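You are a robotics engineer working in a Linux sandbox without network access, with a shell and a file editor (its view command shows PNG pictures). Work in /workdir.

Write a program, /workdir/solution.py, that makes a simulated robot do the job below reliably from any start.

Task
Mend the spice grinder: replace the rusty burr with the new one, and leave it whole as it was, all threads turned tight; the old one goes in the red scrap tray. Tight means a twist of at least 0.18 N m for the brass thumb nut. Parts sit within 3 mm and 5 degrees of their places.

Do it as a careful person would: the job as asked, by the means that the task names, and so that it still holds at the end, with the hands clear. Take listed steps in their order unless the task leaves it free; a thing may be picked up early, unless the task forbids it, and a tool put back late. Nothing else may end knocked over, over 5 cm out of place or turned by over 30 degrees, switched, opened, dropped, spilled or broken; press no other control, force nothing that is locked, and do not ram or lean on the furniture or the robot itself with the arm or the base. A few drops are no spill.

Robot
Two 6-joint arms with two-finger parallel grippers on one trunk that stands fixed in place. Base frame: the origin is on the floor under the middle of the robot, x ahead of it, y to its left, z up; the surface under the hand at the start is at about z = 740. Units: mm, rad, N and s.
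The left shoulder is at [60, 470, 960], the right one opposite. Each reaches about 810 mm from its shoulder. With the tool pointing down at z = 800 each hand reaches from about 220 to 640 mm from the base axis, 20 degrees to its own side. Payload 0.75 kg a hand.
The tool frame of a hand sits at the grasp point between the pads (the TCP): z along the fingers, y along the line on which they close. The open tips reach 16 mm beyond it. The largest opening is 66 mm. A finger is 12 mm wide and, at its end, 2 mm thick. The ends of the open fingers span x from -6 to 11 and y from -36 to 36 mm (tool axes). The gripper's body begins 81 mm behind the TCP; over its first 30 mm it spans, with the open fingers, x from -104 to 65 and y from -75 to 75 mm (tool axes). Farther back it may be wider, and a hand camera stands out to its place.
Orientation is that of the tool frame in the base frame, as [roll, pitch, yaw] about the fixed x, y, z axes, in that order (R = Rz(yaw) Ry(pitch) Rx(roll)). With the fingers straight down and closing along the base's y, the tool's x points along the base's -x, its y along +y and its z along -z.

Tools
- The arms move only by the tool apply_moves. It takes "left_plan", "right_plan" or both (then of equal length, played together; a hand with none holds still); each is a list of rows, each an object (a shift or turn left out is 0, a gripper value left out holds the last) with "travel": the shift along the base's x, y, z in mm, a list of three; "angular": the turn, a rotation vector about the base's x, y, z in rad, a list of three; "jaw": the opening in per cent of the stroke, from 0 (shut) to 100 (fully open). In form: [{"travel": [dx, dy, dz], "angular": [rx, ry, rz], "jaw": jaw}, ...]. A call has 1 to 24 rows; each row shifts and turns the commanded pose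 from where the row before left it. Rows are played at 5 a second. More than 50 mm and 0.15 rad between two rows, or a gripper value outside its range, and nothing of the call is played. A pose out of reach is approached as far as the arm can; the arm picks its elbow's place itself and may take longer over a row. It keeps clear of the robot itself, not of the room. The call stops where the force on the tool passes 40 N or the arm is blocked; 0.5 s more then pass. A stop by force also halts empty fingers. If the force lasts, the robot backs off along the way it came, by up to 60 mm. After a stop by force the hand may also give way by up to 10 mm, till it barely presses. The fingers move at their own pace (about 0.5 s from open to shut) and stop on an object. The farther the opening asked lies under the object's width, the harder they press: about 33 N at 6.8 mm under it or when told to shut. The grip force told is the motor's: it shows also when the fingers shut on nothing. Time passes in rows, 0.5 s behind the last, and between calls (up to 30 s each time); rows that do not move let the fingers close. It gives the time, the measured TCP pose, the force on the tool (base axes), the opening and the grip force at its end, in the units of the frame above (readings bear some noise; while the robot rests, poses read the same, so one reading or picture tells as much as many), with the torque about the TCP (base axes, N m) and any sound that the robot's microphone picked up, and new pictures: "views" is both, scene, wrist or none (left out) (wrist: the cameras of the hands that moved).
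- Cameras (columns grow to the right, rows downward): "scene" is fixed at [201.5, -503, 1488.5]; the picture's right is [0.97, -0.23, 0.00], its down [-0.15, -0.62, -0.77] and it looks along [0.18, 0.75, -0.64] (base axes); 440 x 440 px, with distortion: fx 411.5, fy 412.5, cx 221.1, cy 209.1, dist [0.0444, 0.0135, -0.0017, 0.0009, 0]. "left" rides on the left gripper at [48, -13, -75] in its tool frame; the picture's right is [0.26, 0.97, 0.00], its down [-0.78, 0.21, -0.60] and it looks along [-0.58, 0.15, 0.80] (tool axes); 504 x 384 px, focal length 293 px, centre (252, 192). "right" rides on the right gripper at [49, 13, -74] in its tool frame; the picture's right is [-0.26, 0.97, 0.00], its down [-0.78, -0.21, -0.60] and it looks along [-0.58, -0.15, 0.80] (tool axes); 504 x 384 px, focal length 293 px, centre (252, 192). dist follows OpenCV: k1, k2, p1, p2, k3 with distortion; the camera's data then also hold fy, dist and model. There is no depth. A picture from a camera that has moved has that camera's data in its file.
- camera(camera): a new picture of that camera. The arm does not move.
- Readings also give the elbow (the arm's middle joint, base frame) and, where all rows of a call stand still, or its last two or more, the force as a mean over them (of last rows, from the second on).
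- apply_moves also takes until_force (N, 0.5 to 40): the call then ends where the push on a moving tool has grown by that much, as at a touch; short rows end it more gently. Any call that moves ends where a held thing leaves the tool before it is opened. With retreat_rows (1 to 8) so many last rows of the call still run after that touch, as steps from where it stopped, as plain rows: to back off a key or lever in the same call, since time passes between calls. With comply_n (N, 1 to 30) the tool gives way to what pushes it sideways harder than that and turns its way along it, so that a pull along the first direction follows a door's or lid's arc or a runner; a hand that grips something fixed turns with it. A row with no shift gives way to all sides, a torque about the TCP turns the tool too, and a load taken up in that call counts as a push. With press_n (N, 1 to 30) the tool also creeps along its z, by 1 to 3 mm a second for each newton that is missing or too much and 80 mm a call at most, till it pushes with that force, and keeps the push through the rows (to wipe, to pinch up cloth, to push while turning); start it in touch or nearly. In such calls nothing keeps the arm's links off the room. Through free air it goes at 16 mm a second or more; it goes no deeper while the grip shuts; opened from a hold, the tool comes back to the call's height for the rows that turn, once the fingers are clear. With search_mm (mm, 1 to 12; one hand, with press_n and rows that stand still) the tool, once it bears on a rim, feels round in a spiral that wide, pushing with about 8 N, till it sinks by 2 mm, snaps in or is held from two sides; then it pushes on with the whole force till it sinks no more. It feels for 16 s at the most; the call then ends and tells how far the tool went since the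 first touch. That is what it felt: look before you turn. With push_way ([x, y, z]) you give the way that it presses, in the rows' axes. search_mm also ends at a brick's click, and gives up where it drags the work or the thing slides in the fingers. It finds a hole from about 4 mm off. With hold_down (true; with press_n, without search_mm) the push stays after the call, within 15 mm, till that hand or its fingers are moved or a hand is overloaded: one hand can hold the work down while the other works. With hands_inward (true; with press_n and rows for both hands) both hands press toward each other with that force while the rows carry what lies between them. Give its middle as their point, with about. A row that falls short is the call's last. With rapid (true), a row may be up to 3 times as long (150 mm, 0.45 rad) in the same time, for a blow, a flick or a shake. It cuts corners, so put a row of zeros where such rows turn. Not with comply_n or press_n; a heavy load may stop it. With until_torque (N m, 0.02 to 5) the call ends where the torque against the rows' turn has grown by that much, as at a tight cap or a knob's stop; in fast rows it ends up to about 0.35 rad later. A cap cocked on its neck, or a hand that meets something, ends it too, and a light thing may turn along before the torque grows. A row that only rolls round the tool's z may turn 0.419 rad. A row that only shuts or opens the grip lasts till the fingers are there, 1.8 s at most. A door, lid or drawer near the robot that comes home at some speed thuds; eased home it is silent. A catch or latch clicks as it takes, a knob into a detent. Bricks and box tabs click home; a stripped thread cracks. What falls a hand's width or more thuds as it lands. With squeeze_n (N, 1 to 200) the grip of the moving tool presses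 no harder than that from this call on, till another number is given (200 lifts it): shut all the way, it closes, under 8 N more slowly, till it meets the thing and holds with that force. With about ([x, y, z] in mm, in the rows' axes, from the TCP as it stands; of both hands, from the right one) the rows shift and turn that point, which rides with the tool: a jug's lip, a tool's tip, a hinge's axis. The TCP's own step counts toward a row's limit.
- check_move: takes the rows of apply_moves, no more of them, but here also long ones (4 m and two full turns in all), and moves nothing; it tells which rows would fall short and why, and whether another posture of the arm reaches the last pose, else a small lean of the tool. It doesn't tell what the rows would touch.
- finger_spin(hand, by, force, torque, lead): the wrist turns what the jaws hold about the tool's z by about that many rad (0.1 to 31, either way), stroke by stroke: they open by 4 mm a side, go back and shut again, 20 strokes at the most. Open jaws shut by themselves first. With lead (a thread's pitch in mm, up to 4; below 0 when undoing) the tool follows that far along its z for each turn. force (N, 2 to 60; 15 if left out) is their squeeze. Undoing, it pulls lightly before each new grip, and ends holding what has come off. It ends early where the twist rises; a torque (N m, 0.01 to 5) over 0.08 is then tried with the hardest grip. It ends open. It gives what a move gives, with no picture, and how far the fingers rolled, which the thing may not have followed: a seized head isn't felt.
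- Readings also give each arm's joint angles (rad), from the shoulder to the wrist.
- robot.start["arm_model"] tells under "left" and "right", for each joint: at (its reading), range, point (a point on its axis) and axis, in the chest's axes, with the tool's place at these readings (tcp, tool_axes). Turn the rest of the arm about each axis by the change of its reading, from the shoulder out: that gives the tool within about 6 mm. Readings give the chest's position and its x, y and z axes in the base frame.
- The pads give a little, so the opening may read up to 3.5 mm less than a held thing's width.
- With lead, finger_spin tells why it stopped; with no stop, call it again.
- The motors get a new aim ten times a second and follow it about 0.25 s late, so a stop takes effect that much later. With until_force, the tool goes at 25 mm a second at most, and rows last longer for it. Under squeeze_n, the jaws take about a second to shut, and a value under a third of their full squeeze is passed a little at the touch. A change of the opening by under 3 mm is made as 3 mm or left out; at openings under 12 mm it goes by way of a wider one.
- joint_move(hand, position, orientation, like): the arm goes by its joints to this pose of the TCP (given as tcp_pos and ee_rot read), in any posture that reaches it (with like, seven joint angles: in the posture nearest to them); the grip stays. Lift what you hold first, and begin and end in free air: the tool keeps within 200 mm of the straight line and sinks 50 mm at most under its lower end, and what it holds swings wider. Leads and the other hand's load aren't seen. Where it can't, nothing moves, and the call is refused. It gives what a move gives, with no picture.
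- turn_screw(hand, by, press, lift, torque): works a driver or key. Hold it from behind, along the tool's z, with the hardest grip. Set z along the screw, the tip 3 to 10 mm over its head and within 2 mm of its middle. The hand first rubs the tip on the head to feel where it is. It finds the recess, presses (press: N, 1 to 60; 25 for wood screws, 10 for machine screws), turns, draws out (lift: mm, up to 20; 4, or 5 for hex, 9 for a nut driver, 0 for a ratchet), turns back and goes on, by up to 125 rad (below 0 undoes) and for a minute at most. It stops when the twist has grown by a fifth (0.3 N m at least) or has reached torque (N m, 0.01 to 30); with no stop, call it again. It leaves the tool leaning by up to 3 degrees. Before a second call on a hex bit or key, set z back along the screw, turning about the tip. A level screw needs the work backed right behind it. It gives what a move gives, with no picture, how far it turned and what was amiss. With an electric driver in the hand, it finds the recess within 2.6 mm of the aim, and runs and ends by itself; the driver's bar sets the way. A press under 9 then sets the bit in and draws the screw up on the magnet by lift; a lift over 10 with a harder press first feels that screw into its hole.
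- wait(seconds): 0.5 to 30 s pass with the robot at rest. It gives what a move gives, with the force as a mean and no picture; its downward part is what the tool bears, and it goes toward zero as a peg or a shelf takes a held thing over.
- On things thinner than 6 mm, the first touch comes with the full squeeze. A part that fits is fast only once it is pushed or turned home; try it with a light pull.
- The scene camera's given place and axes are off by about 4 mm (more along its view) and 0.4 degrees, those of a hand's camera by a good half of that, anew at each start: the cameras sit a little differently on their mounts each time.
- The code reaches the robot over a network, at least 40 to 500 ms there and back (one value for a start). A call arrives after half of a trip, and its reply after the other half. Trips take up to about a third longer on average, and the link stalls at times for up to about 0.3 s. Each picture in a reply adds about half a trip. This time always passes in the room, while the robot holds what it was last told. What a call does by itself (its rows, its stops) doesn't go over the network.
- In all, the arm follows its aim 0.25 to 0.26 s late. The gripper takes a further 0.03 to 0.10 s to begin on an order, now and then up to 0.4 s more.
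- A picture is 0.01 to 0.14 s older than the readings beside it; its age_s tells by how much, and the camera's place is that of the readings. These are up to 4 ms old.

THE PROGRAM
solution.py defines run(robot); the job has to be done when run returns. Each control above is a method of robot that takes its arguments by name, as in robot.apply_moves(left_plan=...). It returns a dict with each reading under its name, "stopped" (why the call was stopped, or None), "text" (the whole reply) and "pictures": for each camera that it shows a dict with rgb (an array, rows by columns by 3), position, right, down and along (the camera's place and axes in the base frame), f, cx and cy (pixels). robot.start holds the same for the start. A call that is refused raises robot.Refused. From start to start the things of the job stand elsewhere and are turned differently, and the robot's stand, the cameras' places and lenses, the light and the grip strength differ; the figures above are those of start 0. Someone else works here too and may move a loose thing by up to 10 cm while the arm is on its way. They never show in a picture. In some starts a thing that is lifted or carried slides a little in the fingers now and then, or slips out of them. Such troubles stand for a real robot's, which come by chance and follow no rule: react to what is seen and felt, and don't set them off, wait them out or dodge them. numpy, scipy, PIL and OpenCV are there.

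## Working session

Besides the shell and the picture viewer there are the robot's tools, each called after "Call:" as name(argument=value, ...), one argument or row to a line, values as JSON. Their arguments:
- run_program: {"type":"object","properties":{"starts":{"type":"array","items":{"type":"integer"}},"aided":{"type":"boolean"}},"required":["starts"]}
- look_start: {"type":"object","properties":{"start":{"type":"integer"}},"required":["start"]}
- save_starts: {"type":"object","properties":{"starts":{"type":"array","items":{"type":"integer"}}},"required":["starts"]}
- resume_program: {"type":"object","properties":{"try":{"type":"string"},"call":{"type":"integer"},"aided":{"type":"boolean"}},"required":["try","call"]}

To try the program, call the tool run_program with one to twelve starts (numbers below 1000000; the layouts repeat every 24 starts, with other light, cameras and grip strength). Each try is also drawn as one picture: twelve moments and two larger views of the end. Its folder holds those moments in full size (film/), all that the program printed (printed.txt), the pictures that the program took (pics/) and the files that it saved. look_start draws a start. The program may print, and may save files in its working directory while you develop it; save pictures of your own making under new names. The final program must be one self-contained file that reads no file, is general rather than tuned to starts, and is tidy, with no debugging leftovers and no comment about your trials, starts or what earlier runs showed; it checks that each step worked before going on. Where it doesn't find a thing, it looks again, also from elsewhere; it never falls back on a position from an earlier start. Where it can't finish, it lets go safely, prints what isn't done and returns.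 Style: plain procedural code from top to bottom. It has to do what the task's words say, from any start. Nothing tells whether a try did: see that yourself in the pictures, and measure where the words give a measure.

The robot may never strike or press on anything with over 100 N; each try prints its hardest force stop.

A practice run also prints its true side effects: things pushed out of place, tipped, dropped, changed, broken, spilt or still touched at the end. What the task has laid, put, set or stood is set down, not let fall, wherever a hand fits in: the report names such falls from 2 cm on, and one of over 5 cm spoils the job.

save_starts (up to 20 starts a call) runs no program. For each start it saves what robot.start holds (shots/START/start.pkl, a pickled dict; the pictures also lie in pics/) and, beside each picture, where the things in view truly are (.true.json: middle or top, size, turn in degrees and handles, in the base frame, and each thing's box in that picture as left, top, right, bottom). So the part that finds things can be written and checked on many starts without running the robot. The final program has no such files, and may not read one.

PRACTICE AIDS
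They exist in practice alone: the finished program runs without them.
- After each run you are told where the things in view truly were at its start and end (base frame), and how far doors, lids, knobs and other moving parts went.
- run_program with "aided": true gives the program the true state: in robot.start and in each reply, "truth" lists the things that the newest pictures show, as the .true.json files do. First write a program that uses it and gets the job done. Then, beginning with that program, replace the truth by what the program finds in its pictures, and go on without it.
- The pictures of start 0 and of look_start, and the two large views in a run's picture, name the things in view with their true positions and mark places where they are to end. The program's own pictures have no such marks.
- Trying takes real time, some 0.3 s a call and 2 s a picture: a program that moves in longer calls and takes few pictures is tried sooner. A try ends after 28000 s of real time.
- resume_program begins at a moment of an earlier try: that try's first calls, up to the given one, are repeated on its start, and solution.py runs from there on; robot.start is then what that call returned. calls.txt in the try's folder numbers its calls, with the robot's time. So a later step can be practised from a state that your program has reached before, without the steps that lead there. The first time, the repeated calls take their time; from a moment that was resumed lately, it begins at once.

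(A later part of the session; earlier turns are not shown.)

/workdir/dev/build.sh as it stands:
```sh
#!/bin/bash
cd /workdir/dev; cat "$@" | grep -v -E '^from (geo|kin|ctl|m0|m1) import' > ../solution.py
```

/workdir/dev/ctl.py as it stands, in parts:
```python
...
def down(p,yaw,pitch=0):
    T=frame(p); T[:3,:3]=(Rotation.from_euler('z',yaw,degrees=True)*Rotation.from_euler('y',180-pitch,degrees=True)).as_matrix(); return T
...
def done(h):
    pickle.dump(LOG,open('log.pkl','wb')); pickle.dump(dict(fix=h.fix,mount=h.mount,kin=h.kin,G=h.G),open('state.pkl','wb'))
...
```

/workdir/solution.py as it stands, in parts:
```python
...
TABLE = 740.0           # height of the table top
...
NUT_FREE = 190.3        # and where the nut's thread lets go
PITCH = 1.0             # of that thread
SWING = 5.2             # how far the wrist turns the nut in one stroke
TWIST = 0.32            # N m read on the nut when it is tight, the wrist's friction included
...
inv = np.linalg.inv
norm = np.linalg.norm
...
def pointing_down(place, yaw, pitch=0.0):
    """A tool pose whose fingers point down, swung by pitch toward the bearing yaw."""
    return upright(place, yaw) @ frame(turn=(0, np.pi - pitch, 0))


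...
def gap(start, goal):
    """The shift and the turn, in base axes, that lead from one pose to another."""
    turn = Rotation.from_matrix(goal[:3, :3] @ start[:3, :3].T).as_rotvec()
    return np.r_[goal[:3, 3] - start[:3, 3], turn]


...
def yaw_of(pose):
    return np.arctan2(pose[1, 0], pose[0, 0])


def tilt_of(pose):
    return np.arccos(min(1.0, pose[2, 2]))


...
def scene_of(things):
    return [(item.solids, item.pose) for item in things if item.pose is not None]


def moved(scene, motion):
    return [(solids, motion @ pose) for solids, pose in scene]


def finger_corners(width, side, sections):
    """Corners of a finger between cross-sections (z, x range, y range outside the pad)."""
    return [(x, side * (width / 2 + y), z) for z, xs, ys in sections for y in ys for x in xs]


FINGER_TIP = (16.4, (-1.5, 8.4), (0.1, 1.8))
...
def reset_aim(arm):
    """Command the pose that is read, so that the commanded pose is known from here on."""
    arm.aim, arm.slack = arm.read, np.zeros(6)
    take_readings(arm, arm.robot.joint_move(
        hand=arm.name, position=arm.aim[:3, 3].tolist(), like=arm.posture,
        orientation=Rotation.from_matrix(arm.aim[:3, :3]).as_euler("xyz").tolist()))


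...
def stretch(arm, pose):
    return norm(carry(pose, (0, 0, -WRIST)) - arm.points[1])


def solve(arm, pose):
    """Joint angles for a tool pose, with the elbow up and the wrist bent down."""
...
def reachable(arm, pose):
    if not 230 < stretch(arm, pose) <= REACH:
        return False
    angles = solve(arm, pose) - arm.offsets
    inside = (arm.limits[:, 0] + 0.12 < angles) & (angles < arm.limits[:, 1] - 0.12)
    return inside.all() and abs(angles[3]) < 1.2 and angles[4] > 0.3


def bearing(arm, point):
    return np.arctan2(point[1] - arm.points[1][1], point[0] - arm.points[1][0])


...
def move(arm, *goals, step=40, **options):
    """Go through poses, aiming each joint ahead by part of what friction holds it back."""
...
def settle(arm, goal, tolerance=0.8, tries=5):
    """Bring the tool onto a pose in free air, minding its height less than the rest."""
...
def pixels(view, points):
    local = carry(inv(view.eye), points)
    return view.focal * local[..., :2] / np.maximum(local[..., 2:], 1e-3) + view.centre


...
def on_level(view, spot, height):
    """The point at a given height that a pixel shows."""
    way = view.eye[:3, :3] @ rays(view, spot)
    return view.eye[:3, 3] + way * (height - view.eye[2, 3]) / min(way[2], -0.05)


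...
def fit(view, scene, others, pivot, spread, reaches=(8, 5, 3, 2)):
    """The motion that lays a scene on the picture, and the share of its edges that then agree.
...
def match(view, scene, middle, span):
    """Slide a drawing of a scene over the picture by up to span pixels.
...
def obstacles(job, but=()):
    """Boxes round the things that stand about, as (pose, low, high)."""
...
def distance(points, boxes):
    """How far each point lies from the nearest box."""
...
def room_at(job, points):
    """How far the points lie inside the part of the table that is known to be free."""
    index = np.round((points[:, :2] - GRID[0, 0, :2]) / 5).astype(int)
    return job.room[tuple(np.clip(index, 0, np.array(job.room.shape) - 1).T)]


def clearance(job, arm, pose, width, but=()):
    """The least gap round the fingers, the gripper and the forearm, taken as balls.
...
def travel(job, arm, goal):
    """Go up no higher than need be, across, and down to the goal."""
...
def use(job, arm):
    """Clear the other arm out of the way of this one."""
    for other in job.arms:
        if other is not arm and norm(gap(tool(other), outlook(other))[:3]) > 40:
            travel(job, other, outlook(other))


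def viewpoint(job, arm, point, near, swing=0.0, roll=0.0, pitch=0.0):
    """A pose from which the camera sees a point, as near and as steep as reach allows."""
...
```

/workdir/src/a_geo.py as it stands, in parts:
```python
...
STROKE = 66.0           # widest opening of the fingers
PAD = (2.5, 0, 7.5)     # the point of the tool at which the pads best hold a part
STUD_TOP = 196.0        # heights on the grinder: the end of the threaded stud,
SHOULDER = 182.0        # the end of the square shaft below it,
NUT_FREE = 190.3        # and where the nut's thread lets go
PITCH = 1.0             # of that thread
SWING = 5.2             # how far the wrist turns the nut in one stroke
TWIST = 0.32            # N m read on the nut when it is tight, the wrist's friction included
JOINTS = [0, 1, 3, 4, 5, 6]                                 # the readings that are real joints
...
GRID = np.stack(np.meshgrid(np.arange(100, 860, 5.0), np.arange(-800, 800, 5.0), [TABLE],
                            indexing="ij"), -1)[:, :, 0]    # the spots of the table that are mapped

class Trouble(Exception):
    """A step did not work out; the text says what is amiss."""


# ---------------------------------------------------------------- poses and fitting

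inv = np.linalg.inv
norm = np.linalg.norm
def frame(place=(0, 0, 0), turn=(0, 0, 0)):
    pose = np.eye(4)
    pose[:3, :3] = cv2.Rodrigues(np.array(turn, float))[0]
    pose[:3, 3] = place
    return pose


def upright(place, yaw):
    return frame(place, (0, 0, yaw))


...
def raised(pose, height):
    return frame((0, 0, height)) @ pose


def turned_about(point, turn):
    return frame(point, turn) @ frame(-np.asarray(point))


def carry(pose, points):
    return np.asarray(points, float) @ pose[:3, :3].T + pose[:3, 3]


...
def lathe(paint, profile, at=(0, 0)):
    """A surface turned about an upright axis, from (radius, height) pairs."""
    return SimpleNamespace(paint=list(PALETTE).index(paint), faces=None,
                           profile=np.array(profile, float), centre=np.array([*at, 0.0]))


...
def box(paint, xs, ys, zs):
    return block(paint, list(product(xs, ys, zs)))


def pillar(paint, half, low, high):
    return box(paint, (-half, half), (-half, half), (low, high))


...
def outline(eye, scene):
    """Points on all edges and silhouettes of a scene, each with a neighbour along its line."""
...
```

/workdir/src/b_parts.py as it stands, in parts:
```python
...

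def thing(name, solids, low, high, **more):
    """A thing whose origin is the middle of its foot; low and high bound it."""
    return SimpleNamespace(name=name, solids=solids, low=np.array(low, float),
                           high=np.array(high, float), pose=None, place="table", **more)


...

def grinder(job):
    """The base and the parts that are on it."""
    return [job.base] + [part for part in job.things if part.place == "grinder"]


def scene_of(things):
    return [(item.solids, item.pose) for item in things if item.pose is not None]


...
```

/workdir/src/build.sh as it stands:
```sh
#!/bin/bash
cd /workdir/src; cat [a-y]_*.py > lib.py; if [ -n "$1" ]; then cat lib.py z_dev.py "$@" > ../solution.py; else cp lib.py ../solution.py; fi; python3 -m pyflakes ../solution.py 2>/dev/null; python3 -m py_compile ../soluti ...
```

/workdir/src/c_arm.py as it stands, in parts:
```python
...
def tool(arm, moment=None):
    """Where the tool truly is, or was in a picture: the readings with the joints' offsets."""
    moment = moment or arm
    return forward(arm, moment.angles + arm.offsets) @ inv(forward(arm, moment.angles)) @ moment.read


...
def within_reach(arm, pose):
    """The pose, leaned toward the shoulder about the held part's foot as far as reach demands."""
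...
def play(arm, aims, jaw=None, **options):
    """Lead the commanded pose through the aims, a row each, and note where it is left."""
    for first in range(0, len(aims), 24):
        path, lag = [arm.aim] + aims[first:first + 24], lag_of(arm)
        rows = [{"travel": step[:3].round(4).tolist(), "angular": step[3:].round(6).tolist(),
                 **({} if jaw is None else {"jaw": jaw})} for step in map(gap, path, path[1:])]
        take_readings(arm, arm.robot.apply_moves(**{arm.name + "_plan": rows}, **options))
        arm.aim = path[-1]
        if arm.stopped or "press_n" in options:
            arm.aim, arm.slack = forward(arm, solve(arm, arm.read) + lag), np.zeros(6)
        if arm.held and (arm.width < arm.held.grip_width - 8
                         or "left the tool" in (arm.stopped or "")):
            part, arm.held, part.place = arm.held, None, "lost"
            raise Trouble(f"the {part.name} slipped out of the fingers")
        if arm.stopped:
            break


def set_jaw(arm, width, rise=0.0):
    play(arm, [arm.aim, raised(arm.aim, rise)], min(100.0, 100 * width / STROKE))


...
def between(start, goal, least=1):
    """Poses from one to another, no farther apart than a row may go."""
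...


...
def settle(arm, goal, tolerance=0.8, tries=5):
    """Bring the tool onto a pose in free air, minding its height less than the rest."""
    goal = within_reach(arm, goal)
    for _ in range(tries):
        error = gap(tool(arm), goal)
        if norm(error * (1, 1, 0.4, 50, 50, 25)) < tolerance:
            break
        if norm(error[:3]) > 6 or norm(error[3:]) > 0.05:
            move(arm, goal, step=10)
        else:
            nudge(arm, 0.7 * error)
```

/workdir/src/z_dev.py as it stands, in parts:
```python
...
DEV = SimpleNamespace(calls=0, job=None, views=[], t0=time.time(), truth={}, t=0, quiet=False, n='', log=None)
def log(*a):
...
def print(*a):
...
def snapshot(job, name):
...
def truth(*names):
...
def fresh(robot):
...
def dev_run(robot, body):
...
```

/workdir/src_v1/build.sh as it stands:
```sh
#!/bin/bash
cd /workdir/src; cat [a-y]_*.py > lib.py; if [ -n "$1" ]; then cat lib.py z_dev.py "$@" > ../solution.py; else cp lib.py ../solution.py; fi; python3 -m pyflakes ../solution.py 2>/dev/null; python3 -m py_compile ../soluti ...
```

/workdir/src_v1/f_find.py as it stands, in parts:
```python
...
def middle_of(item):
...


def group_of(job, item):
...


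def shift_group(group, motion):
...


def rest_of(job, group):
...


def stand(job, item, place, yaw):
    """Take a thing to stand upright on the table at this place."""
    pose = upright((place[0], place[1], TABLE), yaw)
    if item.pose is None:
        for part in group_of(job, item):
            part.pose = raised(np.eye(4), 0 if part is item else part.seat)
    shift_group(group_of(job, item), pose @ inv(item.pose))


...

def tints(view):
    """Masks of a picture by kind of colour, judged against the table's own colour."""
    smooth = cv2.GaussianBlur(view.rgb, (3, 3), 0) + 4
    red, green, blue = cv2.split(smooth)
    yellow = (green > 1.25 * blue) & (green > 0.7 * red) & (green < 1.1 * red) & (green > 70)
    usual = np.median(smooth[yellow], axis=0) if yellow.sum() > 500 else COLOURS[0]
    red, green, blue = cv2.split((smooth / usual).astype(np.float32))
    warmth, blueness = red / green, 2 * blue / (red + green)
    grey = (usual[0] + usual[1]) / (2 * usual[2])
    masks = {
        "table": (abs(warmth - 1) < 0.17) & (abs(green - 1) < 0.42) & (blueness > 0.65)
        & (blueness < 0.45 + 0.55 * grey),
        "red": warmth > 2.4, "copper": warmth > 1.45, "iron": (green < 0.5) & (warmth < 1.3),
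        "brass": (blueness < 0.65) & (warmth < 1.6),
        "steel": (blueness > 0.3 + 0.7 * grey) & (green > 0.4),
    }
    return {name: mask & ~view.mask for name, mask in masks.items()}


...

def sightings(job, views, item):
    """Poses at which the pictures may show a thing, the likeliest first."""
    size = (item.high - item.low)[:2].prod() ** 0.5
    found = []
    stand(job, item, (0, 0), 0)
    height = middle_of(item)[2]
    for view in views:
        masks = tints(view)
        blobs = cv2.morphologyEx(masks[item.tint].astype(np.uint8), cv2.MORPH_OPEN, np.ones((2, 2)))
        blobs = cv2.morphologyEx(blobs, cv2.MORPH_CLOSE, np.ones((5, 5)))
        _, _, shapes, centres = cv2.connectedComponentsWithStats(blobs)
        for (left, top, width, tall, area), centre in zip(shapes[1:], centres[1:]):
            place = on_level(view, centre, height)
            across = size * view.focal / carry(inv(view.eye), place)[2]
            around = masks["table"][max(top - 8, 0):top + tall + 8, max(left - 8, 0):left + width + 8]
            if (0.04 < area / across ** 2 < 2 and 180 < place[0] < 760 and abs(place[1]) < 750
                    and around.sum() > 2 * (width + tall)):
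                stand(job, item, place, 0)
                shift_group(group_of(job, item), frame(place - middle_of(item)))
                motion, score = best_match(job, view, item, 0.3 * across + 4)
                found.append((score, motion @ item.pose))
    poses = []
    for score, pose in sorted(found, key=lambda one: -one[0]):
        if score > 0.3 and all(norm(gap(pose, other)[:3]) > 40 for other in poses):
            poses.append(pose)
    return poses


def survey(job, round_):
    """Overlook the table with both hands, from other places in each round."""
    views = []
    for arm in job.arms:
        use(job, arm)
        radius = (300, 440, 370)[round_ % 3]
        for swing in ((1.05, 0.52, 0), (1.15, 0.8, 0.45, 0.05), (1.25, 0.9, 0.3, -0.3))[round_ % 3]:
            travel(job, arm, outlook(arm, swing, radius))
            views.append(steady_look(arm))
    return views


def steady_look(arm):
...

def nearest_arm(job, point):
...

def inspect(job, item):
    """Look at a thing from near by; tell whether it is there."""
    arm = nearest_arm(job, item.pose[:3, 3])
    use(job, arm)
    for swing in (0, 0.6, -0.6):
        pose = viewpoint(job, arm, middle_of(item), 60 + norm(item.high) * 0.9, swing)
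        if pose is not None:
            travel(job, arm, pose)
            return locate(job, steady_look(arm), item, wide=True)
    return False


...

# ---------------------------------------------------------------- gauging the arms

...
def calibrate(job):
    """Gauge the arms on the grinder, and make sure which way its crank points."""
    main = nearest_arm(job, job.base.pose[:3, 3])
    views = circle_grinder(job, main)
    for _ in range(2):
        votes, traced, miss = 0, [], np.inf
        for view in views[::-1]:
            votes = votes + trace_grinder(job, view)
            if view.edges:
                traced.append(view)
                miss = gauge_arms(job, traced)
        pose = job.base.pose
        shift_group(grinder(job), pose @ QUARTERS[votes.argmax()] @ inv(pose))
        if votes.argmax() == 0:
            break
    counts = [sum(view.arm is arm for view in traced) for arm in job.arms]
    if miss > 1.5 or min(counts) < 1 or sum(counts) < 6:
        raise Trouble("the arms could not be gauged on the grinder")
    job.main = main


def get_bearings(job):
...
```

```bash
cd /workdir; rm -rf src_v2; cp -r src src_v2; cd src; python3 - <<'EOF'
s=open('a_geo.py').read()
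s=s.replace('''class Trouble(Exception):
    """A step did not work out; the text says what is amiss."""
''','''class Trouble(Exception):
    """A step did not work out, but may if it is tried again; the text says what is amiss."""


class DeadEnd(Exception):
    """A step cannot be done."""
''')
s=s.replace('''def turned_about(point, turn):''','''def drawn_back(pose, length):
    return pose @ frame((0, 0, -length))


def turned_about(point, turn):''')
open('a_geo.py','w').write(s)

s=open('b_parts.py').read()
a=s.index('def thing('); b=s.index('def grinder(job)')
s=s[:a]+'''def thing(name, solids, low, high, tint, folds, sure, **more):
    """A thing whose origin is the middle of its foot.

    Low and high bound it, it looks the same in so many folds of a turn, and it counts as seen
    where the share sure of its edges is found in a picture.
    """
    hull = outline(frame((1, 1, 1e4)), [(solids, np.eye(4))])[0]
    item = SimpleNamespace(name=name, solids=solids, low=np.array(low, float), hull=hull,
                           high=np.array(high, float), tint=tint, folds=folds, sure=sure,
                           pose=None, place="table", lies=[], **more)
    item.lie = SimpleNamespace(pose=np.eye(4), folds=folds)
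    return item


def resting(item, turn):
    """The turned pose in which a thing just touches level zero."""
    return raised(turn, -carry(turn, item.hull)[:, 2].min())


def add_lie(part, tilt, spin, handle, width, yaws=(0, 180), pad=PAD):
    """A way in which a part can lie, with the point, the width and the yaws of its grip."""
    pose = resting(part, frame(turn=(0, np.radians(tilt), 0)) @ upright((0, 0, 0), np.radians(spin)))
    part.lies.append(SimpleNamespace(pose=pose, folds=1 if tilt % 180 else part.folds, pad=pad,
                                     handle=handle, width=width, yaws=np.radians(yaws)))
    part.lie = part.lies[0]


def make_burr(name, body, top, tint):
    burr = thing(name, [
        lathe(body, [(0, 0), (19.2, 0), (19.2, 3), (11.5, 18), (8.9, 18), (8.9, 36)]),
        lathe(top, [(8.9, 36), (0, 36)]), pillar("black", 4.5, -0.05, 36.05),
    ], (-19, -19, 0), (19, 19, 36), tint, 4, 0.55, seat=100, bore=0)
    add_lie(burr, 0, 0, (0, 0, 28), 18, range(0, 360, 15))
    add_lie(burr, 106, 0, (0, 0, 29), 18)
    add_lie(burr, 180, 0, (0, 0, 3), 35, range(0, 360, 30))
    return burr


def make_things():
    """Each part has the heights of its seat on the shaft and of the mouth of its bore."""
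    screws = [lathe("brass", [(3.1, 100), (3.1, 100.8), (0, 102)], at)
              for at in product((-50.3, 50.3), repeat=2)]
    base = thing("grinder", screws + [
        pillar("iron", 70, 0, 14), pillar("iron", 57, 14, 91), pillar("iron", 61.5, 91, 100),
        lathe("iron", [(29.5, 100), (29.5, 110)]),
        lathe("steel", [(29.5, 110), (28, 111.3), (22.8, 111.3), (22.8, 108)]),
        pillar("iron", 4, 100, SHOULDER - 0.5), pillar("steel", 4, SHOULDER - 0.5, SHOULDER),
        lathe("steel", [(3, SHOULDER), (3, STUD_TOP), (0, STUD_TOP)]),
    ], (-70, -70, 0), (70, 70, 100), "copper", 1, 0.3)
    hopper = thing("hopper", [
        lathe("iron", [(34, 0), (34, 12), (31, 12)]),
        lathe("copper", [(33, 12), (43.4, 32), (52.9, 51), (52.9, 67.3)]),
        lathe("rim", [(52.9, 67.3), (50.1, 67.3)]),
        lathe("bowl", [(50.1, 67.3), (50.1, 51), (40.6, 32), (30, 12), (30, 0)]),
        box("iron", (-6, 6), (-49, 49), (65, 67.5)),
        lathe("iron", [(11, 57), (11, 72), (0, 72)]),
    ], (-53, -53, 0), (53, 53, 72), "copper", 2, 0.35, seat=100, bore=57)
    add_lie(hopper, 0, 0, (0, 0, 66), 20, (90, 270))
    crank = thing("crank", [
        lathe("iron", [(0, 0), (11, 0), (11, 12), (0, 12)]),
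        box("iron", (0, 85), (-5.7, 5.7), (6.5, 10)),
        lathe("iron", [(0, 6), (8.8, 6), (8.8, 11.5), (0, 11.5)], (85, 0)),
        lathe("knob", [(6.3, 11.5), (9.7, 22), (13, 29), (13, 35), (12.2, 39), (8, 42), (0, 43)],
              (85, 0)),
    ], (-12, -13, 0), (98, 13, 42), "iron", 1, 0.5, seat=172, bore=0)
    add_lie(crank, 0, 0, (0, 0, 11.3), 22)
    for spin in (-90, 90):
        add_lie(crank, 85, spin, (85, 0, 32), 25)
    nut = thing("thumb nut", [
        lathe("knob", [(13.4, 0), (13.4, 14)]),
        lathe("brass", [(13.4, 14), (11, 15.5), (9, 18.5), (5, 20.5), (0, 21)]),
        lathe("brass", [(13.4, 0), (3.3, 0)]), lathe("black", [(3.3, 0), (0, 0)]),
    ], (-14, -14, 0), (14, 14, 21), "brass", 24, 0.38, seat=184, bore=0)
    add_lie(nut, 0, 0, (0, 0, 11.8), 26, range(0, 360, 30), (0, 0, 7.5))
    add_lie(nut, 90, 0, (0, 0, 8), 26)
    add_lie(nut, 180, 0, (0, 0, 7), 26, range(0, 360, 30))
    walls = [box("red", (x, x + 2), (-49, 49), (0, 30)) for x in (-64, 62)]
    walls += [box("red", (-64, 64), (y, y + 2), (0, 30)) for y in (-49, 47)]
    tray = thing("scrap tray", walls + [box("red", (-64, 64), (-49, 49), (0, TRAY_FLOOR))],
                 (-65, -50, 0), (65, 50, 30), "red", 2, 0.38)
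    old = make_burr("rusty burr", "rust", "rust", "copper")
    new = make_burr("new burr", "mirror", "steel", "steel")
    for part in (old, hopper, crank, nut):
        part.place = "grinder"
    return SimpleNamespace(base=base, hopper=hopper, crank=crank, nut=nut, tray=tray,
                           old=old, new=new, things=[base, old, new, hopper, crank, nut, tray],
                           main=None, bare=np.zeros(GRID.shape[:2], np.uint8),
                           room=np.full(GRID.shape[:2], 200.0))


'''+s[b:]
s=s.replace('''    return [(item.solids, item.pose) for item in things if item.pose is not None]''','''    return [(item.solids, item.pose) for item in things if item.pose is not None]''')
open('b_parts.py','w').write(s)
s=open('a_geo.py').read()
s=s.replace('''PITCH = 1.0             # of that thread
''','''PITCH = 1.0             # of that thread
TRAY_FLOOR = 4.0        # height of the scrap tray's floor
''')
open('a_geo.py','w').write(s)

s=open('c_arm.py').read()
s=s.replace("arm.held.grip_width - 8","arm.held.lie.width - 8")
s=s.replace('''def set_jaw(arm, width, rise=0.0):
    play(arm, [arm.aim, raised(arm.aim, rise)], min(100.0, 100 * width / STROKE))
''','''def set_jaw(arm, width):
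    play(arm, [arm.aim] * 2, min(100.0, 100 * width / STROKE))


def ease(arm):
    """Take back the push with which the hand bears down."""
    for _ in range(4):
        if arm.force[2] < 2.5:
            break
        play(arm, between(arm.aim, raised(arm.aim, 1.2 * arm.force[2]), 2))
''')
s=s.replace('''    """Bring the tool onto a pose in free air, minding its height less than the rest."""
    goal = within_reach(arm, goal)
    for _ in range(tries):
        error''','''    """Bring the tool onto a pose, minding its height less than the rest and pressing on nothing."""
    goal = within_reach(arm, goal)
    for _ in range(tries):
        if arm.force[2] > 5:
            ease(arm)
            goal = raised(goal, max(0, tool(arm)[2, 3] + 1 - goal[2, 3]))
        error''')
open('c_arm.py','w').write(s)
EOF
grep -n "Fz\|lower" ../runs/021_start{0,5,9,10}/log.txt | grep "l lower" | sed -E 's/.*log.txt:[0-9]+: *//; s/q5.*F /F /; s/ M .*rel/ rel/; s/ M \[.*//; s/ +/ /g' | cut -c1-110 | awk 'NR<=48'
```

```text
161 287.3 l lower/set_down [417. 248.6 759.3] F [-1.3 -0.9 2.4]
187 328.3 l lower/set_down [477.1 430.5 756.4] F [2.4 0.4 1.9]
211 366.0 l lower/set_down [478.8 565.7 821.1] F [ 1.2 -1.7 1. ]
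236 404.2 l lower/set_down [298.1 -66.2 776. ] F [-0.2 3.9 4.5]
309 514.9 l lower/slide_on [361.6 87.6 875.4] F [-0.6 1.2 0.5] rel [-0.2 0.8 99.6] [ 0.5 -0.2 90.2]
357 577.6 l lower/slide_on [362. 88.4 950. ] F [-1.1 1.4 -2.6] rel [ -1.1 -0.4 137.1] [ 0.1 -0.1 0.2]
418 665.4 l lower/slide_on [356.2 87.1 928.8] F [ 0.9 -1.6 0.2] rel [ 0.7 -0. 169.9] [ 0.7 -0.4 0.3]
419 666.8 l lower/slide_on [356.2 87.1 928.3] F [-0.8 -1. -1.1] rel [ 0.7 -0. 169.4] [ 0.7 -0.4 -0.1]
463 729.9 l lower/slide_on [359. 88.9 948.1] F [-0.2 0.9 0.8] rel [ 0.5 0.1 190.2] [-0.1 -0.1 90.1]
144 271.3 l lower/set_down [473.9 416.2 761.6] F [-1.3 -0.8 4.9]
187 329.2 l lower/set_down [463.3 579. 756.5] F [0.5 0. 3.2]
233 388.4 l lower/set_down [356.4 83.5 813.4] F [-0.6 -0.5 3.6]
258 424.3 l lower/set_down [312.5 -54.3 775.7] F [ 0.8 -1.5 4.6]
376 585.3 l lower/slide_on [494.6 253.3 955. ] F [ 1.7 -1.7 -2.9] rel [ -0.3 -0.8 178.1] [ 0.2 -0.2 180. ]
380 600.5 l lower/slide_on [494.7 253.5 875.7] F [ 1.6 -1. 0. ] rel [-0.6 -0.6 98.9] [ 0.4 -0.1 -180. ]
430 661.9 l lower/slide_on [495.8 253.6 936.4] F [-0.9 0. -3. ] rel [ 0.4 0.4 123.5] [ 0.2 -0.4 -0.2]
475 720.7 l lower/slide_on [493.4 250.8 950. ] F [-1.9 1.5 -2. ] rel [ 1.6 -1.8 191.8] [-0.2 -0.2 -0.3]
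511 775.9 l lower/slide_on [493.8 254.2 953.7] F [-0.9 1.7 -0.7] rel [ -0.4 -0.7 195.1] [-0.1 -0.1 60. ]
147 302.5 l lower/set_down [476. 459.6 759.6] F [0.4 0.6 1.2]
172 345.0 l lower/set_down [466.5 612.7 756.9] F [-1.5 -0.5 2.2]
197 386.2 l lower/set_down [342.2 158.3 812.9] F [-0.4 1.2 1. ]
228 435.0 l lower/set_down [442.1 -27.4 788. ] F [-0.4 -1. 0. ]
240 453.4 l lower/set_down [437.9 -26.3 779.6] F [ 1.2 -3.6 1.4]
282 522.2 l lower/slide_on [533.5 301.5 874.1] F [-0.7 -0.5 1.4] rel [ 0.5 0.9 99.3] [ 0.1 -0. -0.1]
329 589.3 l lower/slide_on [534.8 304.5 936.7] F [-0.6 0.1 3.8] rel [ 0.4 2.7 124.5] [ 0.9 -0.4 0.1]
375 657.8 l lower/slide_on [530.3 300.8 928.9] F [2.6 0.2 1. ] rel [ 1. -1.1 170.1] [ 0.6 -0.5 -0.1]
425 734.1 l lower/slide_on [529.8 302.8 953.9] F [-2. 0. -0.9] rel [ 0.4 -2.2 196.5] [-0.1 -0.3 59.9]
157 275.0 l lower/set_down [461. 353.7 759.7] F [-0.8 0.6 4.6]
188 318.2 l lower/set_down [476.8 550.1 756.4] F [0.2 0.7 3.9]
218 359.4 l lower/set_down [579.9 429.4 813.3] F [ 0.1 -0.7 -0.7]
255 408.3 l lower/set_down [325.2 -52.9 772.9] F [ 3. -6.7 3.2]
321 502.9 l lower/slide_on [420.5 191.6 874.3] F [0.3 0.3 1.9] rel [ 0.3 0.7 98.5] [ 0.5 -0. 90. ]
364 554.8 l lower/slide_on [419. 193. 911.5] F [-0.8 -0.4 2.1] rel [ 0.1 0.7 100.6] [ 0.2 -0.1 0.2]
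421 622.2 l lower/slide_on [417. 190.8 927.7] F [-0.2 0.8 1.6] rel [ 0.1 -0.4 169.7] [ 0.3 -0.3 -0.1]
464 678.8 l lower/slide_on [417.7 193.7 950.6] F [-0.1 0.4 -1.8] rel [ -0.5 -1. 191.6] [ 0. -0.2 59.9]
```

```bash
cd /workdir/src; python3 - <<'EOF'
s=open('f_find.py').read()
a=s.index('def stand('); b=s.index('def tints(')
s=s[:a]+'''def rest(job, item, lie, level):
    """Take a thing to lie so on the table, at the place and yaw of the pose level."""
    pose, item.lie = upright((*level[:2, 3], TABLE), yaw_of(level)) @ lie.pose, lie
    if item.pose is None:
        for part in group_of(job, item):
            part.pose = raised(np.eye(4), 0 if part is item else part.seat)
    shift_group(group_of(job, item), pose @ inv(item.pose))


def level_of(item):
    return item.pose @ inv(item.lie.pose)


def best_match(job, view, item, lie, middle, span):
    """Try a thing lying so about a point at all its turns; give the best score and its level."""
    rest(job, item, lie, frame(turn=(0, 0, yaw_of(level_of(item)))))
    rest(job, item, lie, frame(middle - middle_of(item)) @ level_of(item))
    scene, middle, count = scene_of(group_of(job, item)), middle_of(item), 24 // lie.folds
    tries = []
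    for yaw in (np.arange(count) - count // 2) * np.pi / 12:
        turn = turned_about(middle, (0, 0, yaw))
        shift, score = match(view, moved(scene, turn), middle, span)
        tries.append((score, shift @ turn @ level_of(item)))
    return max(tries, key=lambda one: one[0])


def fit_lying(job, view, item, turn):
    """Fit a thing on the table to a picture; give the share of its edges that agree."""
    group = group_of(job, item)
    level = (1, 0.005, 0.005) if job.main else (20, 0.06, 0.06)
    motion, share = fit(view, scene_of(group), rest_of(job, group), frame(middle_of(item)),
                        (10, 10, *level, turn))
    shift_group(group, motion)
    return share


def locate(job, view, item, wide=False):
    """Correct the pose of a thing on the table from a picture; tell whether it was seen."""
    known, middle, tries = (item.lie, level_of(item)), middle_of(item), []
    if not wide:
        rest(job, item, *known)
        share = fit_lying(job, view, item, 0.02 if item is job.base else 0.2)
        if share > item.sure + 0.1:
            return True
        tries.append((share + 0.05, item.lie, level_of(item)))
    for lie in item.lies or [item.lie]:
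        score, level = best_match(job, view, item, lie, middle, 120)
        rest(job, item, lie, level)
        tries.append((fit_lying(job, view, item, 0.2), lie, level_of(item)))
    share, *best = max(tries, key=lambda one: one[0])
    rest(job, item, *(best if share > item.sure else known))
    return share > item.sure


'''+s[b:]
a=s.index('def sightings('); b=s.index('def survey(')
s=s[:a]+'''def silhouettes(view, scene):
    """The part of a picture that a scene takes up."""
    covered = np.zeros(view.mask.shape, np.uint8)
    for solids, pose in scene:
        for solid in solids:
            points = outline(view.eye, [([solid], pose)])[0]
            if carry(inv(view.eye), points)[:, 2].min() > 20:
                corners = pixels(view, points).round().astype(np.int32)
                cv2.fillConvexPoly(covered, cv2.convexHull(corners), 1)
    return cv2.dilate(covered, np.ones((7, 7))) > 0


def sightings(job, views, item):
    """Points at which the pictures may show a thing's middle, the likeliest first."""
    size, found = (item.high - item.low)[:2].prod() ** 0.5, []
    if item.pose is None:
        rest(job, item, item.lie, np.eye(4))
    known = item.lie, level_of(item)
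    rest(job, item, *known)
    height = middle_of(item)[2]
    for view in views:
        masks, taken = tints(view), silhouettes(view, rest_of(job, group_of(job, item)))
        blobs = (masks[item.tint] & ~taken).astype(np.uint8)
        blobs = cv2.morphologyEx(blobs, cv2.MORPH_OPEN, np.ones((2, 2)))
        blobs = cv2.morphologyEx(blobs, cv2.MORPH_CLOSE, np.ones((5, 5)))
        _, _, shapes, centres = cv2.connectedComponentsWithStats(blobs)
        for (left, top, width, tall, area), centre in zip(shapes[1:], centres[1:]):
            place = on_level(view, centre, height)
            across = size * view.focal / carry(inv(view.eye), place)[2]
            around = masks["table"][max(top - 8, 0):top + tall + 8, max(left - 8, 0):left + width + 8]
            if (0.04 < area / across ** 2 < 2 and 180 < place[0] < 760 and abs(place[1]) < 750
                    and around.sum() > 2 * (width + tall)):
                for lie in item.lies if job.started and item.lies else [item.lie]:
                    score, level = best_match(job, view, item, lie, place, 0.3 * across + 4)
                    found.append((score, lie, level))
    rest(job, item, *known)
    best = []
    for score, lie, level in sorted(found, key=lambda one: -one[0]):
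        if score > 0.3 and all(norm(gap(level, other)[:3]) > 40 for _, other in best):
            best.append((lie, level))
    return best


'''+s[b:]
s=s.replace('"""Points at which the pictures may show a thing\'s middle, the likeliest first."""','"""Where and how the pictures may show a thing to lie, the likeliest first."""')
a=s.index('def inspect('); b=s.index('# ---------------------------------------------------------------- gauging')
s=s[:a]+'''def look_at(job, arm, point, near, swings=(0, 0.6, -0.6), roll=0.0):
    """A picture of a point from the first of some sides that can be reached, if any can."""
    for swing in swings:
        pose = viewpoint(job, arm, point, near, swing, roll)
        if pose is not None:
            use(job, arm)
            travel(job, arm, pose)
            return steady_look(arm)
    return None


def inspect(job, item):
    """Look at a thing from near by; tell whether it is there."""
    middle = middle_of(item)
    view = look_at(job, nearest_arm(job, middle), middle, 60 + norm(item.high) * 0.9)
    return view is not None and locate(job, view, item, wide=True)


def search(job, item, views=()):
    """Find a thing: in the given pictures, round the place where it was, or anywhere."""
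    if item.pose is not None:
        last = np.r_[middle_of(item)[:2], TABLE]
        views = [look_at(job, nearest_arm(job, last), last, 280, roll=roll) for roll in (0, 1.4, -1.4)]
        views = [view for view in views if view]
        if item is job.base and views and locate(job, views[0], item, wide=True) and inspect(job, item):
            return
    for round_ in range(4):
        before = item.pose
        for lie, level in sightings(job, views, item)[:3]:
            rest(job, item, lie, level)
            if inspect(job, item):
                return
        if round_ < 3:
            views = survey(job, round_ + 1)
    raise DeadEnd(f"the {item.name} was not found")


'''+s[b:]
s=s.replace('''        before = item.pose
        for lie, level in sightings''','''        for lie, level in sightings''')
s=s.replace('''        raise Trouble("the arms could not be gauged on the grinder")
    job.main = main
''','''        raise Trouble("the arms could not be gauged on the grinder")
    job.main = main
    job.base.lie.folds = 4      # without its crank, only the nearest quarter turn is to be sought
''')
s=s.replace("item.lies if job.started and item.lies else [item.lie]","item.lies or [item.lie]")
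open('f_find.py','w').write(s)
EOF
cat > g_hand.py <<'EOF'
# ---------------------------------------------------------------- choosing grips and places

def places_for(job, part, where):
    """The poses that a part may take on the grinder or in the tray."""
    if where == "tray":
        return [job.tray.pose @ upright((0, 0, TRAY_FLOOR), yaw) for yaw in np.arange(12) * np.pi / 6]
    count = 1 if part is job.hopper else min(part.folds, 12)
    return [job.base.pose @ upright((0, 0, part.seat), yaw)
            for yaw in np.arange(count) * 2 * np.pi / count]


def lean_of(hand):
    return np.arccos(min(1.0, -hand[2, 2]))


def strain(job, arm, part, grip, pose, where):
    """How awkward it is to hold a part so at a place; infinite where it cannot be done."""
    hand = pose @ inv(grip)
    steepest = 0.85 if where != "grinder" else 0.05 if part is job.nut else 0.4
    if lean_of(hand) > steepest or not reachable(arm, hand):
        return np.inf
    near = {"table": [], "tray": [job.tray.name],
            "grinder": ["shaft"] + [item.name for item in grinder(job)[1:]]}[where]
    room = clearance(job, arm, hand, part.lie.width + 20, near + [part.name])
    top = raised(hand, STUD_TOP - part.seat - part.bore if where == "grinder" else 30)
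    return (2 * lean_of(hand) + 0.3 * abs(solve(arm, hand)[5]) + max(0, stretch(arm, top) - 570) / 25
            + max(0, 12 - room) / 5 if room > 1 else np.inf)


def best_place(job, arm, part, grip, where):
    """The least awkward pose on the grinder or in the tray, with its strain."""
    if where == "grinder" and arm is not job.main:
        return np.inf, None
    return min(((strain(job, arm, part, grip, pose, where), pose)
                for pose in places_for(job, part, where)), key=lambda one: one[0])


def grips_for(part):
    """Poses that a part may have in the tool, given how it lies; the fingertips clear its foot."""
    lie, grips = part.lie, []
    pitches = np.arange(6) * 0.15 if lie is part.lies[0] else np.arange(-6, 9) * 0.1
    for pitch, yaw in product(pitches, lie.yaws):
        hand = pointing_down(carry(lie.pose, lie.handle), yaw, pitch) @ frame(-np.array(lie.pad))
        lowest = carry(hand, finger_corners(lie.width, 1, [FINGER_TIP]))[:, 2].min()
        grips.append(inv(drawn_back(hand, max(0, 2 - lowest) / np.cos(pitch))) @ lie.pose)
    return grips


def choose_grip(job, part, where):
    """The arm and the grip best suited to take a part where it is to go, or to stand it up."""
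    options = [(strain(job, arm, part, grip, part.pose, part.place), arm, grip)
               for arm in ([job.main] if part.place == "grinder" else job.arms)
               for grip in grips_for(part)]
    best, choice = np.inf, None
    for cost, arm, grip in sorted(options, key=lambda one: one[0]):
        if cost >= best:
            break
        if part.lie is not part.lies[0]:
            cost += 10 * max(lean_of(inv(grip)), 0.7)
        elif where != "table":
            cost += min(best_place(job, arm, part, grip, where)[0], 6)
        if cost < best:
            best, choice = cost, (arm, grip)
    if choice is None:
        raise DeadEnd(f"the {part.name} is out of reach")
    return choice


def parking_place(job, arm, taker):
    """A free place on the table for the held part, handy for the arm that is to take it next.

    The part stands there as upright as the grip allows.
    """
    part, spots = arm.held, GRID[::3, ::3].reshape(-1, 3)
    free = np.minimum(room_at(job, spots), distance(spots, obstacles(job))) - part.high[0]
    away = norm(spots[:, :2] - taker.points[1][:2], axis=1)
    cost = (abs(away - 420) + 0.2 * norm(spots - part.pose[:3, 3], axis=1)
            + 3 * np.maximum(0, 70 - free))
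    pitch = np.arctan2(arm.grip[0, 2], -arm.grip[2, 2])       # of the tool, were the part upright
    hand = pointing_down((0, 0, 0), 0, np.clip(-pitch, -0.6, 0.8))
    turn = hand @ arm.grip
    turn = resting(part, frame(-turn[:3, 3]) @ turn)
    for index in np.argsort(cost):
        if free[index] > 20 and norm(spots[index, :2] - arm.points[1][:2]) < 720:
            for swing in (0, 0.7, -0.7, 2.4, -2.4) if -pitch > -0.2 else (2.4, -2.4, 0, 0.7, -0.7):
                pose = upright(spots[index], bearing(arm, spots[index]) + swing) @ turn
                if strain(job, arm, part, arm.grip, pose, "table") < 4.5:
                    return pose
    raise DeadEnd(f"there is no free place for the {part.name}")


# ---------------------------------------------------------------- taking and putting down

def close_on(arm, part):
    set_jaw(arm, 0)
    if abs(arm.width - part.lie.width) > 3.5:
        set_jaw(arm, part.lie.width + 20)
        raise Trouble(f"the fingers missed the {part.name}")
    arm.grip = inv(tool(arm)) @ part.pose
    arm.grip[1, 3] -= carry(arm.grip, part.lie.handle)[1]
    arm.held, part.place = part, "hand"
    part.pose = tool(arm) @ arm.grip


def let_go(arm, place):
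    ease(arm)
    part = arm.held
    arm.held, part.place = None, place
    set_jaw(arm, part.lie.width + 20)


def reach_for(job, part, where):
    """Bring the open fingers round a part, looking at it on the way; give the arm."""
    whole = job.base if part.place == "grinder" else part
    for _ in range(5):
        arm, grip = choose_grip(job, part, where)
        use(job, arm)
        set_jaw(arm, part.lie.width + 26)
        expected, lie = part.pose, part.lie
        travel(job, arm, drawn_back(part.pose @ inv(grip), 56))
        reset_aim(arm)
        if not locate(job, steady_look(arm), whole):
            search(job, whole)
            continue
        change = gap(expected, part.pose)
        if norm(change[:3]) > 8 or norm(change[3:]) > 0.3:
            continue
        move(arm, drawn_back(part.pose @ inv(grip), 25), step=12)
        settle(arm, drawn_back(part.pose @ inv(grip), 25), 2.5)
        move(arm, drawn_back(part.pose @ inv(grip), 2), step=6, until_force=12)
        if not arm.stopped and locate(job, steady_look(arm), whole) and part.lie is lie:
            settle(arm, part.pose @ inv(grip), 1.1, 5 * (norm(gap(tool(arm), part.pose @ inv(grip))[:3]) < 8))
            if norm(gap(tool(arm), part.pose @ inv(grip))[:3]) < 4:
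                return arm
        move(arm, drawn_back(tool(arm), 50), step=12)
    raise Trouble(f"the fingers did not get round the {part.name}")


def lower(arm, pose):
    """Lower the held part onto a pose till it bears; tell how far above the pose that is."""
    above = arm.held.pose[2, 3] - pose[2, 3]
    for _ in range(8):
        move(arm, raised(pose, min(-5, above - 6)) @ inv(arm.grip), step=3, until_force=6)
        before, above = above, arm.held.pose[2, 3] - pose[2, 3]
        pushing = arm.stopped or arm.force[2] > 1.5
        if above < -12 or pushing and (above < 2 or above > before - 1):
            break
    return above


def set_down(job, arm, pose, place):
    """Put the held part down; one that does not stand upright has to be looked at again."""
    part = arm.held
    travel(job, arm, raised(pose, 40) @ inv(arm.grip))
    if lower(arm, pose) > 14:
        move(arm, raised(tool(arm), 40), step=10)
        raise Trouble(f"something is in the way of the {part.name}")
    let_go(arm, place if tilt_of(pose) < 0.1 else "lost")
    part.lie = part.lies[0]
    part.pose = upright((*part.pose[:2, 3], pose[2, 3]), yaw_of(part.pose))
    move(arm, drawn_back(tool(arm), 50), step=12)


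def seen_in_tray(job, view, part):
    locate(job, view, job.tray)
    motion, share = fit(view, scene_of([part]), scene_of([job.tray]), part.pose, (5, 5, 1, 0.01, 0.01, 0.3))
    part.pose = motion @ part.pose
    return share > 0.3 and (abs(carry(inv(job.tray.pose), part.pose[:3, 3])[:2]) < (45, 30)).all()


def put_in_tray(job, arm):
    """Stand the held part in the tray, if this arm can do that."""
    part = arm.held
    for _ in range(3):
        cost, pose = best_place(job, arm, part, arm.grip, "tray")
        if cost == np.inf:
            return
        expected = job.tray.pose
        travel(job, arm, raised(pose, 110) @ inv(arm.grip))
        if not locate(job, steady_look(arm), job.tray):
            search(job, job.tray)
        elif norm(gap(expected, job.tray.pose)[:3]) < 10:
            set_down(job, arm, job.tray.pose @ inv(expected) @ pose, "tray")
            if not seen_in_tray(job, steady_look(arm), part):
                part.place = "lost"
            return


EOF
cat > h_shaft.py <<'EOF'
# ---------------------------------------------------------------- work on the shaft

def height_of(part):
    return part.pose[2, 3] - TABLE


def on_shaft(job, height, yaw):
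    """An upright pose on the shaft's axis."""
    return upright(carry(job.base.pose, (0, 0, height)), yaw)


def draw_off(job, arm):
    """Lift the held part straight up and off the shaft."""
    part = arm.held
    yaw = yaw_of(part.pose)
    for height in (STUD_TOP - part.bore + 4, STUD_TOP + 20):
        for _ in range(6):
            if height_of(part) > height - 4:
                break
            move(arm, on_shaft(job, height, yaw) @ inv(arm.grip), step=5, until_force=14)
        else:
            lower(arm, on_shaft(job, part.seat, yaw))
            let_go(arm, "lost")
            raise Trouble(f"the {part.name} sticks on the shaft")


def feel_round(arm, radius, twist):
    """Lead the part, as it bears lightly, round in a widening spiral and rock it about its axis."""
    middle, aims = arm.held.pose[:3, 3], []
    for row in range(1, 23):
        angle, share = row * np.pi / 4, min(1.0, 0.3 + row / 22)
        aims.append(frame(share * radius * np.array([np.cos(angle), np.sin(angle), 0]))
                    @ turned_about(middle, (0, 0, share * twist * np.sin(0.6 * angle))) @ arm.aim)
    play(arm, aims + [arm.aim] * 2)


def slide_on(job, arm, turn):
    """Thread the held part onto the shaft and push it home; tell whether it went."""
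    part = arm.held
    travel(job, arm, on_shaft(job, STUD_TOP + 30, yaw_of(job.base.pose) + turn) @ inv(arm.grip))
    entry = STUD_TOP - part.bore + 8
    for height in (STUD_TOP + 15, entry):
        if not locate(job, steady_look(arm), job.base) and height > entry:
            search(job, job.base)
            return False
        yaw = yaw_of(job.base.pose) + turn
        settle(arm, on_shaft(job, height, yaw) @ inv(arm.grip), 0.8, 7)
    home = on_shaft(job, NUT_FREE if part is job.nut else part.seat, yaw)
    for radius in (5, 7, 9, 11):
        above = lower(arm, home)
        if above < 2.5:
            return True
        feel_round(arm, radius, 0.08 if part.folds == 4 or part is job.crank else 0)
    if lower(arm, home) < 8:        # the part may hang lower in the fingers than it did
        return True
    draw_off(job, arm)
    return False


def read_shaft(job, view, part):
    """Measure how high and how turned a part sits on the shaft; tell whether it is seen there."""
    turn = yaw_of(part.pose) - yaw_of(job.base.pose)
    part.place, part.lie = "grinder", part.lies[0]
    part.pose = on_shaft(job, part.seat, yaw_of(part.pose))
    locate(job, view, job.base)
    tries = []
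    for height in {part.seat, part.seat + 6, part.seat + 11, max(part.seat, SHOULDER - part.bore)}:
        pose = on_shaft(job, height, yaw_of(job.base.pose) + turn)
        motion, share = fit(view, [(part.solids, pose)], rest_of(job, [part]), pose,
                            (0.5, 0.5, 2, 0.01, 0.1 if part is job.crank else 0.01, 0.1))
        tries.append((share, motion @ pose))
    share, pose = max(tries, key=lambda one: one[0])
    part.pose = on_shaft(job, pose[2, 3] - TABLE, yaw_of(pose))
    if share < 0.3:
        part.place = "lost"
    return share >= 0.3


def roll(arm, angle, pace=0.41, **options):
    """Turn the tool about its own axis; angles above zero screw in."""
    turns = np.linspace(0, angle, int(abs(angle) / pace) + 2)[1:]
    play(arm, [arm.aim @ frame(turn=(0, 0, turn)) for turn in turns], **options)


def regrip_nut(job, arm, wrist, height):
    """Open, swing the wrist to an angle, centre the fingers on the nut and close again."""
    def grasp():
        place = carry(job.nut.pose, job.nut.lie.handle)
        return pointing_down(place, yaw_of(tool(arm)) + np.pi) @ frame(-np.array(job.nut.lie.pad))

    if arm.held:
        let_go(arm, "grinder")
    job.nut.pose = raised(job.base.pose, height)
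    for _ in range(3):
        if tool(arm)[2, 3] < grasp()[2, 3] - 2:     # the fingertips have to pass over the crank
            move(arm, raised(grasp(), 2), step=4)
    roll(arm, arm.angles[5] - wrist)
    locate(job, steady_look(arm), job.base)
    settle(arm, grasp(), 1.3)
    close_on(arm, job.nut)


def unscrew(job, arm):
    """Turn the nut till it can be lifted."""
    height = height_of(job.nut)
    for _ in range(15):
        regrip_nut(job, arm, -SWING / 2, height)
        roll(arm, -SWING)
        height = min(height + PITCH * SWING / (2 * np.pi), NUT_FREE)
        if height > NUT_FREE - 1.2:
            before = tool(arm)
            move(arm, raised(before, 7), step=2)
            if tool(arm)[2, 3] > before[2, 3] + 3.5:
                return
            move(arm, raised(before, -2), step=2)
    let_go(arm, "grinder")
    raise Trouble("the thumb nut does not come off")


def feels_tight(arm):
    """Turn on in small steps; tell whether the twist has reached its mark twice running."""
    twists = [0]
    for _ in range(6):
        roll(arm, 0.05)
        twists.append(arm.moment[2])
        if min(twists[-2:]) > TWIST:
            return True
    return False


def tighten(job, arm):
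    """Run the nut down its thread till it is tight."""
    height, tight = NUT_FREE, False
    for _ in range(16):
        regrip_nut(job, arm, SWING / 2, height)
        roll(arm, SWING, 0.41 if height > job.nut.seat + 2 else 0.17, until_torque=0.2)
        height = max(height - PITCH * (SWING / 2 - arm.angles[5]) / (2 * np.pi), job.nut.seat)
        tight = (arm.stopped or arm.moment[2] > 0.2) and feels_tight(arm)
        if tight:
            break
    let_go(arm, "grinder")
    if not tight or height > job.nut.seat + 2.5:
        raise Trouble("the thumb nut does not run down tight")


def check_seat(job, arm, part, height, turn):
    """Lift the hand and see that a part sits at this height and turn."""
    move(arm, raised(tool(arm), 45), step=12)
    seen = read_shaft(job, steady_look(arm), part)
    move(arm, raised(tool(arm), max(0, TABLE + STUD_TOP + 40 - tool(arm)[2, 3])), step=15)
    seat = on_shaft(job, height, yaw_of(job.base.pose) + turn)
    error = gap(seat, part.pose)
    if not seen or error[2] > (6 if part is job.crank else 4.5) or (part is not job.nut and abs(error[5]) > 0.065):
        raise Trouble(f"the {part.name} does not sit right")
    part.pose = seat


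def mount(job, arm):
    """Put the held part in its seat, if it is held fit for that, and see that it sits right."""
    part = arm.held
    cost, seat = best_place(job, arm, part, arm.grip, "grinder")
    if cost > 6:
        return
    turn = yaw_of(seat) - yaw_of(job.base.pose)
    if not slide_on(job, arm, turn):
        return
    let_go(arm, "grinder")
    if part is job.nut:
        check_seat(job, arm, part, NUT_FREE, turn)
        tighten(job, reach_for(job, part, "table"))
    check_seat(job, arm, part, part.seat, turn)


EOF
cat > i_job.py <<'EOF'
# ---------------------------------------------------------------- the job

def find_lost(job, part):
    """Look for a part that is not where it should be: on the shaft if it was over it."""
    if norm(part.pose[:2, 3] - job.base.pose[:2, 3]) < 20 and tilt_of(part.pose) < 0.5:
        view = look_at(job, job.main, middle_of(job.base), 130)
        if view and read_shaft(job, view, part):
            return
    search(job, part)
    part.place = "table"


def take(job, part, where):
    """Grip a part and lift it clear."""
    arm = reach_for(job, part, where)
    mounted = part.place == "grinder"
    if mounted and part is job.nut:
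        unscrew(job, arm)
    else:
        close_on(arm, part)
    if mounted:
        draw_off(job, arm)
    else:
        move(arm, raised(tool(arm), 30), step=10)


def put(job, arm, where):
    """Put the held part where it belongs, or else on the table to be taken anew."""
    if where == "tray":
        put_in_tray(job, arm)
    if where == "grinder":
        mount(job, arm)
    if arm.held:
        taker = nearest_arm(job, job.tray.pose[:3, 3]) if where == "tray" else job.main
        set_down(job, arm, parking_place(job, arm, taker), "table")


def back_off(job):
    """Raise the hands that are down among the things."""
    for arm in job.arms:
        if not arm.held and arm.width < 30:
            set_jaw(arm, 40)
        height = tool(arm)[2, 3]
        if height < TABLE + 250:
            move(arm, raised(tool(arm), min(110, TABLE + 260 - height)), step=15)


def deliver(job, part, where):
    """Bring a part to the table, the tray or the grinder, starting over after a mishap."""
    for _ in range(12):
        try:
            if part.place == "lost":
                find_lost(job, part)
            if part.place == where == "table":
                return
            if part.place != "hand":
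                take(job, part, where)
            put(job, next(arm for arm in job.arms if arm.held), where)
            if part.place == where:
                return
        except Trouble as trouble:
            print(f"{trouble}; trying again")
            back_off(job)
    raise DeadEnd(f"the {part.name} could not be brought to the {where}")


EOF
cat > x2.py <<'EOF'
_find_lost = find_lost
def find_lost(job, part):
    snapshot(job, 'lost ' + part.name); log('   LOST at', part.pose[:3, 3] - job.base.pose[:3, 3])
    _find_lost(job, part)
    snapshot(job, 'found ' + part.name)
    t = [t for n, t in DEV.truth.items() if part.name in n and 'centre' in t][0]
    builtins.print('found', DEV.calls, part.name, part.place, middle_of(part), round(np.degrees(tilt_of(part.pose))), t['centre'], t['tilt'])
STEPS = (('nut', 'table'), ('crank', 'table'), ('hopper', 'table'), ('old', 'tray'), ('new', 'grinder'), ('hopper', 'grinder'), ('crank', 'grinder'), ('nut', 'grinder'))
def steps(job, first=0, last=8):
    for name, where in STEPS[first:last]:
        part = getattr(job, name); deliver(job, part, where); snapshot(job, 'done ' + part.name)
EOF
cat > xfull.py <<'EOF'
def body(robot):
    job = fresh(robot); get_bearings(job); snapshot(job, 'bearings')
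    steps(job); use(job, None)
def run(robot): dev_run(robot, body)
EOF
./build.sh x2.py xfull.py; grep -n "grip_width\|grip_height\|stand(" ../solution.py; grep "==" ../runs/021_start5/log.txt
```

```text
== bearings: call 63 t 134.9 real 197 cpu 33
== done thumb nut: call 146 t 274.6 real 337 cpu 38
== done crank: call 189 t 332.1 real 379 cpu 40
== done hopper: call 235 t 391.7 real 428 cpu 42
== done rusty burr: call 325 t 521.4 real 525 cpu 50
== done new burr: call 385 t 606.3 real 591 cpu 53
== done hopper: call 438 t 674.4 real 655 cpu 55
== done crank: call 483 t 736.3 real 712 cpu 58
== done thumb nut: call 597 t 928.0 real 912 cpu 64
```

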